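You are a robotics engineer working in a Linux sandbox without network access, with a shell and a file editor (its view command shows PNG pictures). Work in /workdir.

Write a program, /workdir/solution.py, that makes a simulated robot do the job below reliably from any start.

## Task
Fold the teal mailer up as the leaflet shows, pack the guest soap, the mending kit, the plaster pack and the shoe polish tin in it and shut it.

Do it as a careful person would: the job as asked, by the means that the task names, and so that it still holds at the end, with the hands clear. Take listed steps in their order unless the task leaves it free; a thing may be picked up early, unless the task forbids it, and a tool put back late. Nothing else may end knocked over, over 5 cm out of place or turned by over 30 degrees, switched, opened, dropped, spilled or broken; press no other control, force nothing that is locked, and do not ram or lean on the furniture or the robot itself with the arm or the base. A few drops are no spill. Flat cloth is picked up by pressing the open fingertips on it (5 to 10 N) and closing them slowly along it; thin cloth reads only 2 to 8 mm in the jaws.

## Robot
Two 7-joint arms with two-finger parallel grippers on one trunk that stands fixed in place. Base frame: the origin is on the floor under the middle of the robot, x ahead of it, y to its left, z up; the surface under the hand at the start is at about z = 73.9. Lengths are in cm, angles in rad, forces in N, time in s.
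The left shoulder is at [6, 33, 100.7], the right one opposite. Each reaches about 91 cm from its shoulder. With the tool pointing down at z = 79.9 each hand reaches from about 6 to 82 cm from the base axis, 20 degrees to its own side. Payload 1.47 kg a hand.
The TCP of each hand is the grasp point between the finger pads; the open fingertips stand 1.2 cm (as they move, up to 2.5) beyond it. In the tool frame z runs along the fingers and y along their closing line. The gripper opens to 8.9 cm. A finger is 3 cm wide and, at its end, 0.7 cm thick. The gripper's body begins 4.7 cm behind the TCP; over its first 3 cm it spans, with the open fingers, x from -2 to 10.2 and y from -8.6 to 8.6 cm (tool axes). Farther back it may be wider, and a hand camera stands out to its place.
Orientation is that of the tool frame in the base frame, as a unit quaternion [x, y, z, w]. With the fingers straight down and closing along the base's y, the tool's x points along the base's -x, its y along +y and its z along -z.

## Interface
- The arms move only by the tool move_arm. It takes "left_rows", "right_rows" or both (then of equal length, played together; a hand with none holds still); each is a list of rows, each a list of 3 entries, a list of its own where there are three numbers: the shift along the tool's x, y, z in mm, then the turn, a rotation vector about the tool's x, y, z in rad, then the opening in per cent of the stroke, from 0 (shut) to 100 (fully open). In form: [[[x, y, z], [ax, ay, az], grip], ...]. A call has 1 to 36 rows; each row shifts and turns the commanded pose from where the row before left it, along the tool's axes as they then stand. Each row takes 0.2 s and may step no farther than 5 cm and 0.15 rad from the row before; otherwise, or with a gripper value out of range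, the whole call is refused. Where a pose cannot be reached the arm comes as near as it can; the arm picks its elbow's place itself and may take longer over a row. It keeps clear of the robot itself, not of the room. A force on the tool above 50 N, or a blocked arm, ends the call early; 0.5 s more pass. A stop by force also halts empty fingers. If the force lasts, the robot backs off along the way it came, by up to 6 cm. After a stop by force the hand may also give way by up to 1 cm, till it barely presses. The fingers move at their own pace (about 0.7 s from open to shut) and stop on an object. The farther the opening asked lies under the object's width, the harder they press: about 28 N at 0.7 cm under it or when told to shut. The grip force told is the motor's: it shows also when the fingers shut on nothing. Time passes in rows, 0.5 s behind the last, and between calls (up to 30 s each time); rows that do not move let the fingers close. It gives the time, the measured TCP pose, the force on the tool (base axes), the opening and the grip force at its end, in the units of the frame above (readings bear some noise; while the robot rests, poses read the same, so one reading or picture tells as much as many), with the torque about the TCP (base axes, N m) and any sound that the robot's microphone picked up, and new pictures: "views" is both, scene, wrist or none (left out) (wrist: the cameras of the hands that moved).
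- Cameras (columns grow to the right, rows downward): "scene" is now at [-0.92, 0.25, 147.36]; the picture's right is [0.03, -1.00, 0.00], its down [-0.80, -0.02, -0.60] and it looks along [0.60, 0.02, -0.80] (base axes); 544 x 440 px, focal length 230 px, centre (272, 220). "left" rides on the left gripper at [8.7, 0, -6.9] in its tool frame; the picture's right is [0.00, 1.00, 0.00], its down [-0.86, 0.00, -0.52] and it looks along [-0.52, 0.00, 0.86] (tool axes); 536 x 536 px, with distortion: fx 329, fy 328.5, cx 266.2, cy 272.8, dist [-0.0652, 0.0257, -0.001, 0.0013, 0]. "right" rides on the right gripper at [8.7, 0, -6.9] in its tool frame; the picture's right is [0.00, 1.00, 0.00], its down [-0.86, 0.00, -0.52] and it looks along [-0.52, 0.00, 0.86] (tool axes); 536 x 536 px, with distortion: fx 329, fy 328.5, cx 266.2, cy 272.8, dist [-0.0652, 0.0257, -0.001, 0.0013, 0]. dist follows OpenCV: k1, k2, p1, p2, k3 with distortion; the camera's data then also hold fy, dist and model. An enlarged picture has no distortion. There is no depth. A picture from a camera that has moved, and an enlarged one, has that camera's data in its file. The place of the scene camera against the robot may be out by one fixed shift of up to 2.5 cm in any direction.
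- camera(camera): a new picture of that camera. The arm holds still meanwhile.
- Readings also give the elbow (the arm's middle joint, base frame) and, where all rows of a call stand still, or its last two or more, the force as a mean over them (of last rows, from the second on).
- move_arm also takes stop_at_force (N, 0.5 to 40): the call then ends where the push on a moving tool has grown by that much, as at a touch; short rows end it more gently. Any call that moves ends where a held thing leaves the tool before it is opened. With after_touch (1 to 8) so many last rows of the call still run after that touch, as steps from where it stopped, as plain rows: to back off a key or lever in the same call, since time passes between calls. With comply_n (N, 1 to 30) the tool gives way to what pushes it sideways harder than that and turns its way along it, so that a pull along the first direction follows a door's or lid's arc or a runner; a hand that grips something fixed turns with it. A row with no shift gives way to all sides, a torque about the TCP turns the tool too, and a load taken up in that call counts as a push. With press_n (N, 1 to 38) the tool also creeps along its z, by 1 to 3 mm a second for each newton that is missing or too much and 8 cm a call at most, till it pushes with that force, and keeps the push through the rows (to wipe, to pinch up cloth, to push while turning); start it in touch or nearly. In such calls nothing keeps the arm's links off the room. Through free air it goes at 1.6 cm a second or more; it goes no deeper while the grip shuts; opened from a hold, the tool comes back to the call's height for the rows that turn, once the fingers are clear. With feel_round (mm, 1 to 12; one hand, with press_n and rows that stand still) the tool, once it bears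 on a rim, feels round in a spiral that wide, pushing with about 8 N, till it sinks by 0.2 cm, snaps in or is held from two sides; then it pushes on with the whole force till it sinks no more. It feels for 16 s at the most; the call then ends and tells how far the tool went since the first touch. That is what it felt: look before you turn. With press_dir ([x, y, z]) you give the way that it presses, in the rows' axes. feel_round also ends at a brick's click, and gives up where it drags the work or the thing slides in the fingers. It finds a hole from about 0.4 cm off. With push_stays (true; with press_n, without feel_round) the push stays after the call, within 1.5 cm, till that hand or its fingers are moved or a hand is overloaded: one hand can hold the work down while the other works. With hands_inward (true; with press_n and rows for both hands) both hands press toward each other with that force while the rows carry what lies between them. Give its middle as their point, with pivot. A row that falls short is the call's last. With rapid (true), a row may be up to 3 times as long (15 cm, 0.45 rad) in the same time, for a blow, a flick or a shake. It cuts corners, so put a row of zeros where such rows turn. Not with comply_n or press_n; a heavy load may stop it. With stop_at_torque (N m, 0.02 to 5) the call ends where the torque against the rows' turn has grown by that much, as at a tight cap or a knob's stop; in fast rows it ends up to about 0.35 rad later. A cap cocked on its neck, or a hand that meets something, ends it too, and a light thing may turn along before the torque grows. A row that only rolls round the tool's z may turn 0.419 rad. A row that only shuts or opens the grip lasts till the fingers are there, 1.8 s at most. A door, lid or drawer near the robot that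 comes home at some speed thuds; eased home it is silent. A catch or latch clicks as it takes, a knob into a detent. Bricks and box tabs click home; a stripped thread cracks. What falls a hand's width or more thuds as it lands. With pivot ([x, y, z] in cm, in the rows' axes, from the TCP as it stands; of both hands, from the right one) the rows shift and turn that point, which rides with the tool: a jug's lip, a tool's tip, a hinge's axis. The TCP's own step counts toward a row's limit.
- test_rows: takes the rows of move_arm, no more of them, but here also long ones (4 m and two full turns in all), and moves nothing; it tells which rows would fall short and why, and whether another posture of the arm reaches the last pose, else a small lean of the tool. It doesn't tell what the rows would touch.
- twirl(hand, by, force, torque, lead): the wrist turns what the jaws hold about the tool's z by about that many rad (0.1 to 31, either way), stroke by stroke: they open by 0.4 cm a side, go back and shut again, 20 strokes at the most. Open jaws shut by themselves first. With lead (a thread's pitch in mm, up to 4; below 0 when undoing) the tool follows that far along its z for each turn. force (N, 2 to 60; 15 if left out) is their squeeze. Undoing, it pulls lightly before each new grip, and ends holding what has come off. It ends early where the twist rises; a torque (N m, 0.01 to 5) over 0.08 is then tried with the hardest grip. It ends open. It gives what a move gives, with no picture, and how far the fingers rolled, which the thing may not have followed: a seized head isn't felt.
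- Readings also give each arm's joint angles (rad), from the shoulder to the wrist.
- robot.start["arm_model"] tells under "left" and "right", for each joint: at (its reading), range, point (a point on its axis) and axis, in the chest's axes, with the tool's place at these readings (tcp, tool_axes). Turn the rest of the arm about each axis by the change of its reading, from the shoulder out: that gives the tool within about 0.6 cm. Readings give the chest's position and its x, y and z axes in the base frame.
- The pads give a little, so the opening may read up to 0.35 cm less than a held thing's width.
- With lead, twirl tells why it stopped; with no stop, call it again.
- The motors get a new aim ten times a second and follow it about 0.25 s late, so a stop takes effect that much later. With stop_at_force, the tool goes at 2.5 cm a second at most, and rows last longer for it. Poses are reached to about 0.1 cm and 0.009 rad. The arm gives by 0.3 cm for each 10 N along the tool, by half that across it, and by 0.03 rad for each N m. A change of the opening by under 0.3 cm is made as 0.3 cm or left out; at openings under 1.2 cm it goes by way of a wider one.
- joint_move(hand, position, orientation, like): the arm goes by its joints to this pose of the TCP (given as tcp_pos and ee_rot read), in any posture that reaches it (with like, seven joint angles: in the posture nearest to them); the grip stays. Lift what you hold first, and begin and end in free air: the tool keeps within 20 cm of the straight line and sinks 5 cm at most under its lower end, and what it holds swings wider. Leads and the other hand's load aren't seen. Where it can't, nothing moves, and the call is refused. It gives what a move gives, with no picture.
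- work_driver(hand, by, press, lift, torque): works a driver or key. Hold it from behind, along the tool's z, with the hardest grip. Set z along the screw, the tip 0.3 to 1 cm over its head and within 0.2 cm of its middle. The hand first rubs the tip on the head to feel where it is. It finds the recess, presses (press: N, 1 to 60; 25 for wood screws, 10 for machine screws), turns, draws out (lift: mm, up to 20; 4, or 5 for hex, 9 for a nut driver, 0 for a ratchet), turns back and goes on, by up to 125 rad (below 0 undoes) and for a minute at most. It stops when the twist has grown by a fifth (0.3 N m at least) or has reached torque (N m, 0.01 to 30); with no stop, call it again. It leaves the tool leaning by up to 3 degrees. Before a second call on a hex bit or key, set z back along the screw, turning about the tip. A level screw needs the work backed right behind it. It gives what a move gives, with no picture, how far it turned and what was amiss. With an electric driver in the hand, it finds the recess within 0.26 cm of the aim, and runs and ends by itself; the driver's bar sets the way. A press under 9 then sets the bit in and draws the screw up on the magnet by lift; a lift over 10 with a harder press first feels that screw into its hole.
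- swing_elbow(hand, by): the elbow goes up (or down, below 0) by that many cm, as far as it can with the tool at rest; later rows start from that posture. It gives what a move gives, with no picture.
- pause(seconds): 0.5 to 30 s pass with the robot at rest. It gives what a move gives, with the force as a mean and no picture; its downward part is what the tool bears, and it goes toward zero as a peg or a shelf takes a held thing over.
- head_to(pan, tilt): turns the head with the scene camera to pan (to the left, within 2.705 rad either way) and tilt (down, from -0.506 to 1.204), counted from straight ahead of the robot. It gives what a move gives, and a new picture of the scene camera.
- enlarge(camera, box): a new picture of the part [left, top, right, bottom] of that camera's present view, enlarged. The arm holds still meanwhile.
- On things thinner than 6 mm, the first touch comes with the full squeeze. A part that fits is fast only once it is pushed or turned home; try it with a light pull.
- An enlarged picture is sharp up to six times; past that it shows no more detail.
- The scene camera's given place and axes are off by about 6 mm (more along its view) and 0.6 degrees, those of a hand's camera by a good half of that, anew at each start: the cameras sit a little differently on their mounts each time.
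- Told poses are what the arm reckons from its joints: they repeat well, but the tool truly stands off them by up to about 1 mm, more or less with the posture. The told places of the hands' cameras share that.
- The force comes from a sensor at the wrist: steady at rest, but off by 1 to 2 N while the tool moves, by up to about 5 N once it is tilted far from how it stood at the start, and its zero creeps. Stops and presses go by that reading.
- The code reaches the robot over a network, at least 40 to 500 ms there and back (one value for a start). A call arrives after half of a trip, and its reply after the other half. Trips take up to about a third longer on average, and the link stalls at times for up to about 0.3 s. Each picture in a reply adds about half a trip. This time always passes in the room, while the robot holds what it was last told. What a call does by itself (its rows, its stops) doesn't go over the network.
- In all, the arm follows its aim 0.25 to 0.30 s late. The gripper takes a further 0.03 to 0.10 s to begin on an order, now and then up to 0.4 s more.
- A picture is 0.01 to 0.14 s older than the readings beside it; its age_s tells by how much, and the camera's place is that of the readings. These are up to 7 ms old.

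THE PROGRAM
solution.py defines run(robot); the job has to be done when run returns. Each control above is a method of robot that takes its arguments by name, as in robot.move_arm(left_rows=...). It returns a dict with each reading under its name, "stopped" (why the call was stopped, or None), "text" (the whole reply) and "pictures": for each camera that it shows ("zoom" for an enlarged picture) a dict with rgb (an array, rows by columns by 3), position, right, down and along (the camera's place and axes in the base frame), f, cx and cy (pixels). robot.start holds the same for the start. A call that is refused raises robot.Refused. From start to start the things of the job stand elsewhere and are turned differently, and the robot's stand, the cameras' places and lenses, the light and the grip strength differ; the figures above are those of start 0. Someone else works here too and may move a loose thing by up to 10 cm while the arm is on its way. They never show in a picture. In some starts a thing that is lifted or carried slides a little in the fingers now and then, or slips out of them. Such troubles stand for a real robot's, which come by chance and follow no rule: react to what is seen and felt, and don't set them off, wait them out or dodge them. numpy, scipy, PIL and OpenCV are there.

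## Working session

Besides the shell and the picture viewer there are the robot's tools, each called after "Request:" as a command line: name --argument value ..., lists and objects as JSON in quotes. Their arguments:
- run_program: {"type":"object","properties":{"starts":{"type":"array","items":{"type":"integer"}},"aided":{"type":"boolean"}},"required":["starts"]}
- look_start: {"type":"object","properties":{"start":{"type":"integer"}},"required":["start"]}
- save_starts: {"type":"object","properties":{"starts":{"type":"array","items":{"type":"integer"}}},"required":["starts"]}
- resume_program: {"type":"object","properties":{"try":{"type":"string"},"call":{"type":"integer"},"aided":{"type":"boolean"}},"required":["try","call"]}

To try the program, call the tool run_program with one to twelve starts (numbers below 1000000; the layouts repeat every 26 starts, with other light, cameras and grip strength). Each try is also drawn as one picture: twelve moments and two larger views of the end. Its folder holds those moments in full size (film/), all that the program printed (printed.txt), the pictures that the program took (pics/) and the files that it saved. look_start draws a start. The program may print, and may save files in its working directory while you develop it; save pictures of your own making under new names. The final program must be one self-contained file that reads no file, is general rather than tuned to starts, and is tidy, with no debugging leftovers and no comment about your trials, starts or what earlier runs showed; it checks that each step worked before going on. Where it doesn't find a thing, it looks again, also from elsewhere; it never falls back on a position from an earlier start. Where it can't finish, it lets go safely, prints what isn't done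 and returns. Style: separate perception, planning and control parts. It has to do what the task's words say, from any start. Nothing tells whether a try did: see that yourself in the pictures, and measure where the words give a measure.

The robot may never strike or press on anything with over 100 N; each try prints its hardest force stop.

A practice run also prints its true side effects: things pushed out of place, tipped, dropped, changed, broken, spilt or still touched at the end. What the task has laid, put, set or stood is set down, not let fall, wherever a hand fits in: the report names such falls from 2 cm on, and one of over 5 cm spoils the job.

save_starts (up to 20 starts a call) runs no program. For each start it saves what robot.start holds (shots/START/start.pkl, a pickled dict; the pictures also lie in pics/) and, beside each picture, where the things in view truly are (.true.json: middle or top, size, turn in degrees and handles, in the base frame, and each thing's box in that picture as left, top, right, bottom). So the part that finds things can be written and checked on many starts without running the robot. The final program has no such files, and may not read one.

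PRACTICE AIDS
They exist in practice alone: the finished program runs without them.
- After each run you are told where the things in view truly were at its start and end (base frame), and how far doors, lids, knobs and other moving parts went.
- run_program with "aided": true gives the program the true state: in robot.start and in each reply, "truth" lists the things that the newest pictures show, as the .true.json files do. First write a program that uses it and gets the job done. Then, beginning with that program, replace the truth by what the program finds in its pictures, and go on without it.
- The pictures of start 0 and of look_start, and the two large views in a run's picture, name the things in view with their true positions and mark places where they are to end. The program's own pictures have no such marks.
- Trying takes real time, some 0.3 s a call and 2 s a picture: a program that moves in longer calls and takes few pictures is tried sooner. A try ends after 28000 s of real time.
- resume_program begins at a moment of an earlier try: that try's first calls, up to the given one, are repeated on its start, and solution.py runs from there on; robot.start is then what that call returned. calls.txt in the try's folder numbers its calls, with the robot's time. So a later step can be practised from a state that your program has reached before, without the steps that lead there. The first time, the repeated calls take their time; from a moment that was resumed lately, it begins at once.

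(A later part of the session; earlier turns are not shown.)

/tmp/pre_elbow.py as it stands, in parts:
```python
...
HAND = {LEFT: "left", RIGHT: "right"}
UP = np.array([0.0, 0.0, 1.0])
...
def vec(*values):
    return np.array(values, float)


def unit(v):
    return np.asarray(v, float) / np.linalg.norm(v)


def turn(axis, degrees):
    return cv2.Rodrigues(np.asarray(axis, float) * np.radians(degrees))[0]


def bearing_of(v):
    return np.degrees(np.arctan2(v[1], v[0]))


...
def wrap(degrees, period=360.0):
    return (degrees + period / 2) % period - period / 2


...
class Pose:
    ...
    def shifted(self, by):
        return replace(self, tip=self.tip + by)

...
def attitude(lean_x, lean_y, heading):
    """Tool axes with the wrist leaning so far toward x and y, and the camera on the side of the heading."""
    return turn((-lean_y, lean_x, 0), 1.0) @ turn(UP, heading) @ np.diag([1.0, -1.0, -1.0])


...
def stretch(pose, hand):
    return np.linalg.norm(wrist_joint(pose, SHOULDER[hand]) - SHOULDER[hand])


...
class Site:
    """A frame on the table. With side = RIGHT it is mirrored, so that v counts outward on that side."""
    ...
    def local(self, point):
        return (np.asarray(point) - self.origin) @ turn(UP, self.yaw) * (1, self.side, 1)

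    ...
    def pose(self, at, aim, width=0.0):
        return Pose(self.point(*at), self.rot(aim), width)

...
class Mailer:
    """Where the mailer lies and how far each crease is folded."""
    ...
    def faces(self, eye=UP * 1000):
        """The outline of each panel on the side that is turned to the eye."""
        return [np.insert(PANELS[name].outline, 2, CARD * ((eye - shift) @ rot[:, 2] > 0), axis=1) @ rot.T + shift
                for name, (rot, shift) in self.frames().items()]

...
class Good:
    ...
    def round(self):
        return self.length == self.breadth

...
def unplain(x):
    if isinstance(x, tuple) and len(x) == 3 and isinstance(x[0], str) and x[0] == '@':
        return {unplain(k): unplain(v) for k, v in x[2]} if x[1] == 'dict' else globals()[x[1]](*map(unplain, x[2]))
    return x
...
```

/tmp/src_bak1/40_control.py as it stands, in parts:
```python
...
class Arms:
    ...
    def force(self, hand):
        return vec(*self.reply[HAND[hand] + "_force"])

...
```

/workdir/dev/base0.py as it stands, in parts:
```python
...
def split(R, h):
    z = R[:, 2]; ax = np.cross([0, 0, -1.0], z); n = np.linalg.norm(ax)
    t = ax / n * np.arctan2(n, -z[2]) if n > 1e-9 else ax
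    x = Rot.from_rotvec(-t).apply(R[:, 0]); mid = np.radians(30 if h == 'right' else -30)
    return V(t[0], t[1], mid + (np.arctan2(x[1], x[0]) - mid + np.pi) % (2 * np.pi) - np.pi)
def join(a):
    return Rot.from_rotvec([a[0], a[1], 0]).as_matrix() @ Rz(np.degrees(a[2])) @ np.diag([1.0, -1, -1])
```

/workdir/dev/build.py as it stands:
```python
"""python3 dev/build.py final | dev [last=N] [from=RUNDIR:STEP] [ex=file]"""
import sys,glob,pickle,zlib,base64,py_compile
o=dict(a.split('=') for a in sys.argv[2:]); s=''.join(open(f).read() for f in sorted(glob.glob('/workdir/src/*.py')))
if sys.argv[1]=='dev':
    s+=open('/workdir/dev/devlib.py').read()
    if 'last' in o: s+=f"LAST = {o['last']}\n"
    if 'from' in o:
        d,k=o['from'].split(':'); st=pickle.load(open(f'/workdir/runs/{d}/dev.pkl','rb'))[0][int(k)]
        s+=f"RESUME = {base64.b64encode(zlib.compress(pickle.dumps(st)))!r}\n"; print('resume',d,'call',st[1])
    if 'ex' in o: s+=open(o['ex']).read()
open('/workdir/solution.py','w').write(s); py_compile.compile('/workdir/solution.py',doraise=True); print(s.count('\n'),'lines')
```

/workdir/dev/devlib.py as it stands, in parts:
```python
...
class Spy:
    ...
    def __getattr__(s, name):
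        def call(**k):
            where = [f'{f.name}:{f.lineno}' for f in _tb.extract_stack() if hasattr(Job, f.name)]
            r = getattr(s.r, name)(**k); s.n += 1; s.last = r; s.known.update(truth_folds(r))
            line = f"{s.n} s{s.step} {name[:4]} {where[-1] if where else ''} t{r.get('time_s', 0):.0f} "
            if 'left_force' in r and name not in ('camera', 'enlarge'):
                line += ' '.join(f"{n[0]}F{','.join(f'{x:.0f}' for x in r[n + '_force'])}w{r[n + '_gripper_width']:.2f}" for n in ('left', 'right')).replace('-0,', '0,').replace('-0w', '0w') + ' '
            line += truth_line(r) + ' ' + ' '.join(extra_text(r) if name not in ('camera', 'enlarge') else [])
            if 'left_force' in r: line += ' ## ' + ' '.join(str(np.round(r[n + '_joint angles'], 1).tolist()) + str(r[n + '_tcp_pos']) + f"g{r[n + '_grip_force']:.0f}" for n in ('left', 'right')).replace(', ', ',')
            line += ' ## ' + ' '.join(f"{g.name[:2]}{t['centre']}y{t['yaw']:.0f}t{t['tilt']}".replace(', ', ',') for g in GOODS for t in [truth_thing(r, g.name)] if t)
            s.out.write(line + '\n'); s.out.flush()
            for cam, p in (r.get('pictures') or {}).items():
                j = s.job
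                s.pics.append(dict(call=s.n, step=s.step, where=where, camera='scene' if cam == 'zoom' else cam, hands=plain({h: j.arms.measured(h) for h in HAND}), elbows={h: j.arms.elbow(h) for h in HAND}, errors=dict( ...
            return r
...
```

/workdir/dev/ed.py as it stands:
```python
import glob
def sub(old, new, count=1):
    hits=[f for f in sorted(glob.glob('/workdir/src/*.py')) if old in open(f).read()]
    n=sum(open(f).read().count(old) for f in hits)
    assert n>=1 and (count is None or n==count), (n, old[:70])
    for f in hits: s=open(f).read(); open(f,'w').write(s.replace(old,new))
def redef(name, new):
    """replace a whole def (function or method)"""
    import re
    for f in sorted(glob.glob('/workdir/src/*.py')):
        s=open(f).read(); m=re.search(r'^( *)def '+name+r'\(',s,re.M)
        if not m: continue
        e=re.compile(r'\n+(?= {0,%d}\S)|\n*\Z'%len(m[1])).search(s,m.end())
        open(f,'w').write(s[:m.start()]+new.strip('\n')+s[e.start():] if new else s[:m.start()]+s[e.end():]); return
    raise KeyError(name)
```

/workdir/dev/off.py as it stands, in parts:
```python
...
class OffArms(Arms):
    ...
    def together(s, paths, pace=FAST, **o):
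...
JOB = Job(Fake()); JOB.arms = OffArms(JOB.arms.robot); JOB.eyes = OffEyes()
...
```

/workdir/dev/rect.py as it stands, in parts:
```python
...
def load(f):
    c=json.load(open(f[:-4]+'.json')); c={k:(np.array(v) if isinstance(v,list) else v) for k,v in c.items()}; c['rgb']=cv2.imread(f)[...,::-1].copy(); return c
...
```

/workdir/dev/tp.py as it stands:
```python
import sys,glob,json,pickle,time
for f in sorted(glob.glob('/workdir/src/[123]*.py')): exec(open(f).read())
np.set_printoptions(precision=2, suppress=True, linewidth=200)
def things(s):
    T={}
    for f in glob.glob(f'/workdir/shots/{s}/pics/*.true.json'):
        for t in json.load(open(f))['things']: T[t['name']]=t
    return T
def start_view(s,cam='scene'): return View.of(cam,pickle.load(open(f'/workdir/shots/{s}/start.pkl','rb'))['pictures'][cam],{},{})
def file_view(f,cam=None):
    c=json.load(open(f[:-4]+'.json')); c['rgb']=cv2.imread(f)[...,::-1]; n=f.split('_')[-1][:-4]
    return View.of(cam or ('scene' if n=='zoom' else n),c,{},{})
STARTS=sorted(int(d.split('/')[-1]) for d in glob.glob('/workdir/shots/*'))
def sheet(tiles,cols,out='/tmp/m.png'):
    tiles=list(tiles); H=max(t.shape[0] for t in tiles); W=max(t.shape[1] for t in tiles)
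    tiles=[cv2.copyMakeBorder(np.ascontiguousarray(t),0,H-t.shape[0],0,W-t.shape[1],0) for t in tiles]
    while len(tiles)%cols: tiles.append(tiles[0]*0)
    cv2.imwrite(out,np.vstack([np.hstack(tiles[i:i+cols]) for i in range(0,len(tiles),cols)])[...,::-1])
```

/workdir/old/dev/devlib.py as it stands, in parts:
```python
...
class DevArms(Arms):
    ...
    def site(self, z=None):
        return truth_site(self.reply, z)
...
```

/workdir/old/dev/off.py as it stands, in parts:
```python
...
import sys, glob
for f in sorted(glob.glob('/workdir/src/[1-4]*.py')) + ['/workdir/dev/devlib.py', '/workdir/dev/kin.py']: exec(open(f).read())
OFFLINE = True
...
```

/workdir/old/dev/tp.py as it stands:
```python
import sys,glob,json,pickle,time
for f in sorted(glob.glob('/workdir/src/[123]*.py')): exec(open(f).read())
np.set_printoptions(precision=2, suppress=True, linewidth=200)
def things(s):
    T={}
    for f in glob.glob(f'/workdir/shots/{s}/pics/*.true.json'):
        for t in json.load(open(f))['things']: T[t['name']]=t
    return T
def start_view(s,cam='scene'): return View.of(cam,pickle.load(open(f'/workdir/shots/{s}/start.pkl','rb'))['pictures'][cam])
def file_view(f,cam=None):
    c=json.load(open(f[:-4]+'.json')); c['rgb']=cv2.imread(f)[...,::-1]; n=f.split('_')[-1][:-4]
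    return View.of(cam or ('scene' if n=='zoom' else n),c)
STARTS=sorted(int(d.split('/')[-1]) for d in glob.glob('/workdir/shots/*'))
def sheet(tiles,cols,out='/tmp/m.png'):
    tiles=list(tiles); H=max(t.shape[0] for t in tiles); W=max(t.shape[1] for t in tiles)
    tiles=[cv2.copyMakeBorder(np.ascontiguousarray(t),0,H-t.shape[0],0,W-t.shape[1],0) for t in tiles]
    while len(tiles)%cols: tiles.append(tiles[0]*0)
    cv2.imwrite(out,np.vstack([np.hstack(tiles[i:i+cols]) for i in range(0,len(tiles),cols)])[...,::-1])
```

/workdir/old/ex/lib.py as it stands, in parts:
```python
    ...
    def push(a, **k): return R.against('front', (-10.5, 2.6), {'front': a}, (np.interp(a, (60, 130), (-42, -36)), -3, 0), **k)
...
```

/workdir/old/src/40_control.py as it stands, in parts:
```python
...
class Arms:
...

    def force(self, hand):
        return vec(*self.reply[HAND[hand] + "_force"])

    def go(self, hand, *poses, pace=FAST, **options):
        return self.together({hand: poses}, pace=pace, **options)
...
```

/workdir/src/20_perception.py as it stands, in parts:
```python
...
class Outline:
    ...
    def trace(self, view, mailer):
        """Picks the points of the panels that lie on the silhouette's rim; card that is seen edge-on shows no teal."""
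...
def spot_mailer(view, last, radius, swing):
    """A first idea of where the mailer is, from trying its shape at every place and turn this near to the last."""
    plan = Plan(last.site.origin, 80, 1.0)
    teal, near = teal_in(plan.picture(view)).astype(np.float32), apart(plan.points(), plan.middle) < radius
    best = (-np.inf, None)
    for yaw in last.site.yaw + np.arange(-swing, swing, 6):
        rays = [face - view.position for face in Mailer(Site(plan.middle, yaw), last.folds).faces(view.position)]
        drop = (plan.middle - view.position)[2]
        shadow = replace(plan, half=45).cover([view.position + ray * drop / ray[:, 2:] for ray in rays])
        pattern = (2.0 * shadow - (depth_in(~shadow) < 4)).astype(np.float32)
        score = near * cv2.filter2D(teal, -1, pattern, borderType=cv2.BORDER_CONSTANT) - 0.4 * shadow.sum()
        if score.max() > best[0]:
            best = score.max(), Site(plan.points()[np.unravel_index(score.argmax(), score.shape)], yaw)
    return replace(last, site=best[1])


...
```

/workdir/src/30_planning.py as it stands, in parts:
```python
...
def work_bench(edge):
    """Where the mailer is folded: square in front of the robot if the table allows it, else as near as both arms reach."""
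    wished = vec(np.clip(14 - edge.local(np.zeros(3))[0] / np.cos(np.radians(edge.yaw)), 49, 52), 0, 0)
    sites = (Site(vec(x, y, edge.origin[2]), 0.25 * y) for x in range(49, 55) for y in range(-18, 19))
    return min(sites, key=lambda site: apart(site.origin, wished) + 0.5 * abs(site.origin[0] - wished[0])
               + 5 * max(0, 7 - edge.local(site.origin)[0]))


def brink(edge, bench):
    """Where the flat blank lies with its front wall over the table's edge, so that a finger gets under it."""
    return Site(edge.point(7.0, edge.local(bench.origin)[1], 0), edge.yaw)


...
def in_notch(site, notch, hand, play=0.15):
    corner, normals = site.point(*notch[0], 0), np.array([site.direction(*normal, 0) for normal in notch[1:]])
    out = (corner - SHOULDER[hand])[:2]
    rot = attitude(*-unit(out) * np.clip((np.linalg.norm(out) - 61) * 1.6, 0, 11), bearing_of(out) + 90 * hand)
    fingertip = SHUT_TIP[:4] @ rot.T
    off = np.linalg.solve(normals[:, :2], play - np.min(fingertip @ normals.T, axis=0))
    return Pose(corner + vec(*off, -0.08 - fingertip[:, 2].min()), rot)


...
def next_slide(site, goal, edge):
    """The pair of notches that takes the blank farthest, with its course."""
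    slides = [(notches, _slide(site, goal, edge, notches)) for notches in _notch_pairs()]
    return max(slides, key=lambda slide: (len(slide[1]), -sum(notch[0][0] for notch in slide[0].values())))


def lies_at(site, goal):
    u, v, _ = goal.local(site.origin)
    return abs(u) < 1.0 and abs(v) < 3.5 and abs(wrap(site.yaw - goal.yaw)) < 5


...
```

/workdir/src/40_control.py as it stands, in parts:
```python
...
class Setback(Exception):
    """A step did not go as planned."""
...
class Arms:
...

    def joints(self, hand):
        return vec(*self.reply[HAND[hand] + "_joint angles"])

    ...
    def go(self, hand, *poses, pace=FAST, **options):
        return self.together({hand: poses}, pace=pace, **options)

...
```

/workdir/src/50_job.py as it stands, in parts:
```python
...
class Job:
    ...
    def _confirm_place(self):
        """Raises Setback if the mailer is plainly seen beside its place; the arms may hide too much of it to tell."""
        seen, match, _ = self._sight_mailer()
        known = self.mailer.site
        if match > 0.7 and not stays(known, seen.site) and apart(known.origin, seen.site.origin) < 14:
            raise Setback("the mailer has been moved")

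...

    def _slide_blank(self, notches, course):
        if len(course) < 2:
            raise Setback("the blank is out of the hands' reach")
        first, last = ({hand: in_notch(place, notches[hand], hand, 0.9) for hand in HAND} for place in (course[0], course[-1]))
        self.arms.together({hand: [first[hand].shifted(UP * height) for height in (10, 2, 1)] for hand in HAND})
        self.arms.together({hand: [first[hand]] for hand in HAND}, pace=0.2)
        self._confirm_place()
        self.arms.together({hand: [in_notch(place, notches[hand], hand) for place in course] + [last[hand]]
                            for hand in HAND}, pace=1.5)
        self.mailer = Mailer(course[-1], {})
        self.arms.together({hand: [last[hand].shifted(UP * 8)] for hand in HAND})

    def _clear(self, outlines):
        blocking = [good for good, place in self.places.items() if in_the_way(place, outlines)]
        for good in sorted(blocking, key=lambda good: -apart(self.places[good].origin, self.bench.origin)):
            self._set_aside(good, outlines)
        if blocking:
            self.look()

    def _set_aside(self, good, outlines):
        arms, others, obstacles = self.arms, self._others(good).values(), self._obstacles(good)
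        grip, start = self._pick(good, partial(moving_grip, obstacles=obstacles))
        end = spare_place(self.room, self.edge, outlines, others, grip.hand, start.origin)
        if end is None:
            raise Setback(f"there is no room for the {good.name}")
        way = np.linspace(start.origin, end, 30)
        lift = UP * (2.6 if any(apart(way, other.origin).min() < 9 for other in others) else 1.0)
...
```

```bash
cd /workdir && cat > /tmp/a.py <<'E'
import re,glob,numpy as np
D=[];R=[];F=[]
for f in sorted(glob.glob('runs/04[78]_*/trace.txt')):
    rows=[]
    for l in open(f):
        p=l.split(' ## ')
        if len(p)<3 or ' move ' not in l: continue
        a=[np.array(eval(x)) for x in re.findall(r'\[[^\]]*\]',p[1])]
        fo=[np.array(eval(x)) for x in re.findall(r'[lr]F([-0-9,]+)w',p[0])]
        rows.append((l.split()[3],[a[1],a[3]],fo,'stopped' in l))
    for i in range(1,len(rows)-1):
        for h in (0,1):
            if np.linalg.norm(rows[i][1][h]-rows[i-1][1][h])>8 and not rows[i][3]:
                F.append((rows[i][0],np.linalg.norm(rows[i][2][h])))
                d=np.linalg.norm(rows[i+1][1][h]-rows[i][1][h])
                if d<0.6: D.append(d)
    for r in rows:
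        if r[0].startswith('rest'): R+= [r[1][0][2]-98.13, r[1][1][2]-98.13]
print(len(D),np.percentile(D,[50,75,90,99]))
print(len(R),np.percentile(R,[1,10,50,90,99]))
import collections
c=collections.defaultdict(list)
for k,v in F: c[k].append(v)
for k,v in sorted(c.items()):
    if len(v)>6 and max(v)>3: print(k,len(v),np.percentile(v,[50,90,100]).round(1))
E
python3 /tmp/a.py; sed -n 80,120p dev/devlib.py; cat dev/off.py
```

```text
486 [0.06855267 0.16124155 0.33570702 0.55659094]
508 [-0.1893 -0.11   -0.02    0.08    0.18  ]
_approach:1504 42 [1.  4.2 5.8]
_approach:1520 40 [1.  4.1 5.9]
_fold_ear:1689 32 [0.  2.2 3.3]
_fold_ear:1693 32 [1.  2.4 6.2]
_fold_ear:1694 32 [2.  2.4 3.7]
_fold_ear:1710 28 [1.4 2.9 3.2]
_fold_wing:1809 16 [1.4 3.6 4.1]
_fold_wing:1810 16 [ 5.2  6.3 10.5]
_fold_wing:1830 14 [1.4 2.4 3.2]
_fold_wing:1831 14 [3.4 6.3 7.1]
_set_down:1609 25 [0.  1.9 3.3]
_slide_blank:1544 16 [ 5.  7. 11.]
_slide_blank:1560 25 [ 6.5  9.  12.3]
_take:1488 74 [0.  1.  4.2]
_unpinch:1521 16 [1.2 3.1 4.6]
_withdraw:1480 36 [0.5 1.7 3.2]
fold_back_wall:1654 16 [1.  3.2 3.6]
fold_back_wall:1660 16 [2.2 4.4 5. ]
fold_back_wall:1676 15 [2.4 4.7 7.5]
fold_front_wall:1628 16 [0.  1.  3.3]
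fold_front_wall:1631 8 [ 8.9 10.1 10.2]
fold_front_wall:1633 8 [0.  1.7 3.3]
fold_front_wall:1647 7 [ 8.5 10.4 10.5]
pack:1830 37 [0.  2.  3.2]
pack:1837 32 [1.  2.  3.2]
        t0 = truth_thing(SPY.last, 'teal mailer')
        off = f"d{m.site.origin[0] - t0['centre'][0]:.1f},{m.site.origin[1] - t0['centre'][1]:.1f},{wrap(m.site.yaw - t0['yaw'] - 90):.0f}" if t0 else f'{m.site.origin[:2]}y{m.site.yaw:.0f}'
        SPY.out.write(f"{SPY.n} s{SPY.step} fit{len(views)} m{match:.2f} {off} " + ' '.join(f"{_SHORT[c]}={m.folds[c]:.0f}({SPY.known.get(c, 0):.0f})" for c in creases) + f" {_time.time() - t:.1f}s\n")
    return m, match
"""offline IK/clearance of the real Job: python3 dev/off.py EDGE_X EDGE_YAW [first last] ; env START=n uses that start's things"""
import sys, glob, inspect, json, os
exec(open('/workdir/dev/tp.py').read())
for f in sorted(glob.glob('/workdir/src/[4-6]*.py')) + ['/workdir/dev/kin.py']: exec(compile(open(f).read(), f, 'exec'))
ARGS = [float(a) for a in sys.argv[1:]]
_rec = {}
def _wrap(name):
    old = getattr(Site, name)
    def new(self, panel, spot, folds, *a, **k):
        p = old(self, panel, spot, folds, *a, **k); _rec[id(p)] = (p, dict(folds), panel, self, name); return p
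    setattr(Site, name, new)
_wrap('against'); _wrap('pinching')
_sr, _lp, _lq, _op = side_roll, lid_push, lid_press, Pose.opened
def side_roll(m, h, roll, *a): p = _sr(m, h, roll, *a); _rec[id(p)] = (p, {**m.folds, **side_folds(h, 90, roll)}, ('inner', h), m.site, 'pinching'); return p
def lid_push(s, h, l, t, *a): p = _lp(s, h, l, t, *a); _rec[id(p)] = (p, {**JOB.mailer.folds, 'lid': l, 'tuck': t}, 'tuck', s, 'against'); return p
def lid_press(s, h, l, *a): p = _lq(s, h, l, *a); _rec[id(p)] = (p, {**JOB.mailer.folds, 'lid': min(l, 90), 'tuck': 100}, 'lid', s, 'against'); return p
_wp = wing_push
def wing_push(m, h, a, *g): p = _wp(m, h, a, *g); _rec[id(p)] = (p, {**m.folds, ('wing', h): a}, ('wing', h), m.site, 'against'); return p
class OffArms(Arms):
    f = {}; touch = {h: None for h in HAND}; known = None
    def press(s, *a): pass
    def holds(s, *a): return True
    heard = property(lambda s: 'click, click', lambda s, v: None)
    def measured(s, h):
        p = super().measured(h); return _op(p, .8) if inspect.stack(0)[1].function == '_fold_wing' else p
    def together(s, paths, pace=FAST, **o):
        worst = {}; fr = [f for f in inspect.stack(0) if '50_job' in f.filename]
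        if JOB.mailer is not s.known: s.known = JOB.mailer; s.f, s._site = dict(s.known.folds), s.known.site
        for i in range(max(map(len, paths.values()))):
            goal = {h: [p[min(i, len(p) - 1)]] for h, p in paths.items()}; f0, s0 = dict(s.f), s._site; was = dict(s.touch)
            for h, (p,) in goal.items():
                if id(p) in _rec and (len(paths) == 1 or h == next(iter(paths))): _, s.f, pan, st, kind = _rec[id(p)]; s._site = st.on(LEFT)
                s.touch[h] = _rec[id(p)][2:5:2] if id(p) in _rec else None
            steps = s._steps(goal, 1.5)
            for k, step in enumerate(steps):
                a = (k + 1) / len(steps); f = {n: f0.get(n, 0) * (1 - a) + s.f.get(n, 0) * a for n in {*f0, *s.f}}
                st = Site(s0.origin * (1 - a) + s._site.origin * a, s0.yaw * (1 - a) + s._site.yaw * a)
                for h in HAND:
                    p = step.get(h, s.pose[h]); ts = [t for t in (s.touch[h], was[h]) if t]
                    if apart(p.tip, st.origin) > 36 or fr[0].function == '_slide_blank': continue
                    for d, part, n in card_clear(st, p, f):
                        if d > 0.4: break
                        if part in ('tip', 'finger') and (d > 0.1 or n not in ('floor', 'table') and not (os.environ.get('TIPS') and h in paths and pace == FAST)): continue
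                        if part == 'link' and (h not in paths or d > .2): continue
                        if n == 'table' and JOB.edge.local(p.tip)[0] < 0: continue
                        if any(n == t[0] and (part == 'tip' or t[1] == 'pinching' and part in ('finger', 'link')) for t in ts): continue
                        key = HAND[h][0] + '.' + part + '/' + nm(n)
                        if d < worst.get(key, (9,))[0]: worst[key] = (d, i)
            Arms.together(s, goal, pace=max(pace, 2))
        if fr[0].function == '_slide_blank': JOB.mailer = Mailer(fr[0].frame.f_locals['course'][-1], {})
        rep = s.robot.report(); w = ' '.join(f"{k}:{d:.1f}@{i}" for k, (d, i) in sorted(worst.items(), key=lambda x: (x[0].split('/')[0][2:] in ('tip', 'finger'), x[1]))[:4])
        if rep or w: print(' ', fr[0].function[:12], fr[0].lineno, rep, w)
        return 'stop_at_force' in o and fr[0].function in ('_set_down', '_press_lid')
class OffEyes:
    wood = None
    def __getattr__(s, n): return lambda *a, **k: None
LASTP = {}
class Keep(dict):
    def pop(s, k, *a): LASTP[k] = s[k]; return dict.pop(s, k)
def find_good(view, wood, edge, good, *a, **k): return [LASTP[good]]
def flap_angle(*a): return 90
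JOB = Job(Fake()); JOB.arms = OffArms(JOB.arms.robot); JOB.eyes = OffEyes()
for n in dir(Job):
    if n in ('look', '_wing_is_out') or n.startswith('_confirm') or n.startswith('_measure'): setattr(JOB, n, lambda *a, **k: None)
_pl = JOB._press_lid; JOB._press_lid = lambda h: (_pl(h), JOB._note({'lid': 90, 'tuck': 90}))
JOB.edge = Site(vec(ARGS[0], 0, 74), ARGS[1]); JOB.bench = work_bench(JOB.edge); JOB.mailer = Mailer(brink(JOB.edge, JOB.bench), {})
T = things(int(os.environ.get('START', 0))); JOB.places = Keep({g: Place(vec(*T[g.name]['centre'][:2], 74), T[g.name]['yaw']) for g in GOODS})
if 'START' in os.environ: JOB.mailer = Mailer(Site(vec(*T['teal mailer']['centre'][:2], 74), wrap(T['teal mailer']['yaw'] + 90)), {})
_p = Plan(JOB.mailer.site.point(4, 0, 0), 80, .5); _l = JOB.edge.local(_p.points()) - (0, JOB.edge.local(_p.middle)[1], 0)
JOB.room = Room(_p, np.minimum(62 - abs(_l[..., 1]), 46 - _l[..., 0])); print('bench', JOB.bench.origin, JOB.bench.yaw)
first, last = (int(ARGS[2]), int(ARGS[3])) if len(ARGS) > 2 else (1, 99)
JOB.rest(); _tg = OffArms.together
for i, (name, step, *_) in enumerate(steps_of(JOB)):
    if i == 0 or i > last: continue
    if i < first:
        OffArms.together = lambda s, *a, **k: 'stop_at_force' in k and inspect.stack(0)[2].function == '_set_down'
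        if 1 < i < 9: step()
        continue
    OffArms.together = _tg; print(i, name, f'{JOB.arms.robot.time:.0f}s'); step()
print(f'{JOB.arms.robot.time:.0f}s')
```

```bash
cd /workdir && rm -rf /tmp/src_bak5 && cp -r src /tmp/src_bak5
cat > /tmp/e.py <<'E'
exec(open('/workdir/dev/ed.py').read())
sub('''        score = near * cv2.filter2D(teal, -1, pattern, borderType=cv2.BORDER_CONSTANT) - 0.4 * shadow.sum()
''','''        score = np.where(near, cv2.filter2D(teal, -1, pattern, borderType=cv2.BORDER_CONSTANT), -np.inf) - 0.4 * shadow.sum()
''')
sub('''    rot = attitude(*-unit(out) * np.clip((np.linalg.norm(out) - 61) * 1.6, 0, 11), bearing_of(out) + 90 * hand)
''','''    lean = np.interp(np.linalg.norm(out), (32, 41, 61, 68), (8, 0, 0, -11))
    rot = attitude(*unit(out) * lean, bearing_of(out) + 90 * hand)
''')
sub('''    return abs(u) < 1.0 and abs(v) < 3.5 and abs(wrap(site.yaw - goal.yaw)) < 5''','''    return -2.0 < u < 1.5 and abs(v) < 3.5 and abs(wrap(site.yaw - goal.yaw)) < 6''')
sub('''    def joints(self, hand):''','''    def force(self, hand):
        return vec(*self.reply[HAND[hand] + "_force"])

    def joints(self, hand):''')
redef('_slide_blank','''
    def _slide_blank(self, notches, course):
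        if len(course) < 2:
            raise Setback("the blank is out of the hands' reach")
        arms, stops = self.arms, [(course[0], 0.9), *((place, 0.15) for place in course), (course[-1], 0.9)]
        paths = {hand: [in_notch(place, notches[hand], hand, play) for place, play in stops] for hand in HAND}
        arms.together({hand: [path[0].shifted(UP * height) for height in (10, 2, 1)] for hand, path in paths.items()})
        shifts = {hand: self._touch_down(hand, path[0]) for hand, path in paths.items()}
        self._confirm_place()
        if arms.together({hand: [pose.shifted(shifts[hand]) for pose in path] for hand, path in paths.items()},
                         pace=0.4, stop_at_force=20):
            raise Setback("something holds the blank back")
        self.mailer = Mailer(course[-1], {})
        arms.together({hand: [path[-1].shifted(UP * 8)] for hand, path in paths.items()})

    def _touch_down(self, hand, pose):
        """Sets the fingertips on the table with a light push. Gives the shift from the pose that this takes."""
        arms, wanted, sink = self.arms, self.arms.force(hand)[2] + 4, 0.0
        for _ in range(5):
            arms.go(hand, pose.shifted(-UP * sink), pace=0.2)
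            missing = wanted - arms.force(hand)[2]
            if abs(missing) < 1.5:
                return -UP * sink
            sink += 0.025 * missing
        return UP * 0.1
''')
E
python3 /tmp/e.py && python3 - <<'E'
s=open('/workdir/dev/devlib.py').read()
s=s.replace("""            s.out.write(line + '\\n'); s.out.flush()
""","""            if name == 'move_arm': line += ' ## ' + ' '.join(str(np.round(vec(*r[HAND[h] + '_tcp_pos']) - s.job.arms.pose[h].tcp, 2).tolist()).replace(' ', '') for h in HAND)
            s.out.write(line + '\\n'); s.out.flush()
""")
open('/workdir/dev/devlib.py','w').write(s)
s=open('/workdir/dev/off.py').read()
s=s.replace("_pl = JOB._press_lid;","JOB._touch_down = lambda h, p: (JOB.arms.go(h, p), UP * 0)[1]\n_pl = JOB._press_lid;")
open('/workdir/dev/off.py','w').write(s)
E
for a in "25 33.4 1" "21 33.5 3" "20 34.6 -3" "8 35.3 6"; do set -- $a; echo "start $1"; START=$1 timeout 500 python3 dev/off.py $2 $3 1 2 2>&1 | tail -12 | cut -c1-200; done
```

```text
start 25
bench [49.  0. 74.] 0.0
1 laying the blank ready 6s
  _slide_blank 270 r[ JUMP0.5] 
2 folding the front wall 50s
  fold_front_w 362 l[ SING0.16] 
  fold_front_w 365 hh2.6:body/body 
  fold_front_w 366 hh1.9:body/body 
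  fold_front_w 367 hh2.8:body/body 
  fold_front_w 369 l[ SING0.21] 
92s
start 21
bench [49.  0. 74.] 0.0
1 laying the blank ready 6s
  _slide_blank 270 r[ JUMP0.6] 
  _slide_blank 270 r[ JUMP0.5] 
2 folding the front wall 145s
  fold_front_w 362 l[ SING0.14] 
  fold_front_w 365 hh2.6:body/body 
  fold_front_w 366 hh1.9:body/body 
  fold_front_w 367 hh2.8:body/body 
  fold_front_w 369 l[ SING0.19] 
186s
start 20
bench [49.  0. 74.] 0.0
1 laying the blank ready 6s
  _slide_blank 270 l[ JUMP0.5] 
2 folding the front wall 106s
  fold_front_w 362 l[ SING0.23] 
  fold_front_w 365 hh2.6:body/body 
  fold_front_w 366 hh1.9:body/body 
  fold_front_w 367 hh2.8:body/body 
147s
start 8
bench [49.  0. 74.] 0.0
1 laying the blank ready 6s
  _slide_blank 270 r[ JUMP0.5] 
2 folding the front wall 76s
  fold_front_w 362 l[ SING0.11] 
  fold_front_w 365 hh2.6:body/body 
  fold_front_w 366 hh1.9:body/body 
  fold_front_w 367 hh2.8:body/body 
  fold_front_w 369 l[ SING0.16] 
117s
```

```bash
cd /workdir && cat > dev/t_slide.py <<'E'
exec(open('/workdir/dev/pics.py').read())
from multiprocessing import Pool
seen={}
for d in sorted(glob.glob('runs/04*_start*')):
    try: st,_=pickle.load(open(d+'/dev.pkl','rb')); job=unplain(st[1][2])['job']
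    except Exception as e: continue
    seen[int(d.split('start')[1])]=job
def one(n):
    job=seen[n]; rng=np.random.default_rng(n); edge=job['edge']; bench=work_bench(edge); goal=brink(edge,bench); out=[]
    for k in range(14):
        s=job['mailer'].site
        if k:
            while True:
                t=Site(s.origin+turn(UP,rng.uniform(0,360))[:,0]*rng.uniform(4,10), s.yaw+rng.uniform(-25,25))
                if edge.local(np.vstack(Mailer(t,{}).faces()))[:,0].min()>-5: break
            s=t
        s0=s
        for i in range(12):
            if lies_at(s,goal): out.append(str(i)); break
            c=next_slide(s,goal,edge)[1]
            if len(c)<2: out.append(f'X{i}({s.origin[0]:.0f},{s.origin[1]:.0f},{s.yaw:.0f}|{goal.local(s.origin)[0]:.1f},{goal.local(s.origin)[1]:.1f},{wrap(s.yaw-goal.yaw):.0f})'); break
            e=c[-1]; s=Site(e.origin+vec(*rng.normal(0,.4,2),0),e.yaw+rng.normal(0,1.5))
        else: out.append('LOOP')
    return f"{n} e{edge.local(np.zeros(3))[0]:.0f},{edge.yaw} "+' '.join(out)
with Pool(8) as p:
    for l in p.map(one,sorted(seen)): print(l)
E
nproc; time python3 dev/t_slide.py
```

```text
2
0 e-38,0 1 1 1 1 1 1 1 1 1 1 1 1 1 1
1 e-44,-1 1 1 1 1 1 1 1 1 1 1 1 1 1 1
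3 e-39,-5 1 1 1 1 1 1 1 1 1 1 1 1 1 1
4 e-39,3 2 2 2 2 2 2 2 2 2 2 2 2 2 2
5 e-35,2 1 1 1 1 1 1 1 1 1 1 1 1 1 1
6 e-41,-1 1 1 1 1 1 1 1 1 1 1 1 1 1 1
7 e-38,-3 1 1 1 1 1 1 1 1 1 1 1 1 1 1
8 e-35,5 1 1 1 1 1 1 1 1 1 1 1 1 1 1
9 e-43,-39 1 1 1 1 1 1 1 1 1 1 1 1 1 1
10 e-37,-7 1 1 1 1 1 1 1 1 1 1 1 1 1 1
11 e-47,3 1 1 1 1 1 1 1 1 1 1 1 1 1 1
12 e-44,7 1 1 1 1 1 1 1 1 1 1 1 1 1 1
13 e-43,-7 1 1 1 2 1 X0(66,-5,-74|16.3,-3.1,-67) 2 1 1 1 1 1 1 2
14 e-38,0 1 1 1 1 1 1 1 1 1 1 1 1 1 1
15 e-43,3 1 1 1 1 1 1 1 1 1 1 1 1 1 1
16 e-40,-2 1 1 1 1 1 1 1 1 1 1 1 1 1 1
17 e-43,6 1 1 1 1 1 1 1 1 1 1 1 1 1 1
18 e-38,-7 1 1 1 1 1 1 1 1 1 1 1 1 1 1
19 e-39,4 1 1 1 1 1 1 1 1 1 1 1 1 1 1
20 e-33,5 1 1 1 1 1 1 1 1 1 1 1 1 1 1
21 e-33,3 2 2 2 2 2 2 2 2 2 2 2 2 2 2
22 e-33,6 1 1 1 1 2 1 1 2 1 2 1 2 1 1
23 e-39,5 1 1 1 1 1 1 1 1 1 1 1 1 1 1
25 e-33,1 1 1 1 1 1 1 1 1 1 1 1 1 1 1
27 e-44,0 1 1 1 1 1 1 1 1 1 1 1 1 1 1
28 e-46,-3 2 2 2 2 2 2 2 2 2 2 2 2 2 3
30 e-39,3 2 2 2 1 2 2 2 2 2 2 2 2 2 2
42 e-40,-2 1 1 1 1 1 1 1 1 1 1 1 1 1 1
46 e-34,4 1 1 1 1 1 1 1 1 1 1 1 1 1 1
50 e-37,2 2 2 2 2 2 2 2 2 2 2 2 2 2 2
real	0m7.750s
user	0m14.710s
sys	0m0.087s
```

```bash
cd /workdir && python3 dev/build.py dev && python3 -c "import ast;ast.parse(open('solution.py').read())"
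```

```text
2035 lines
```

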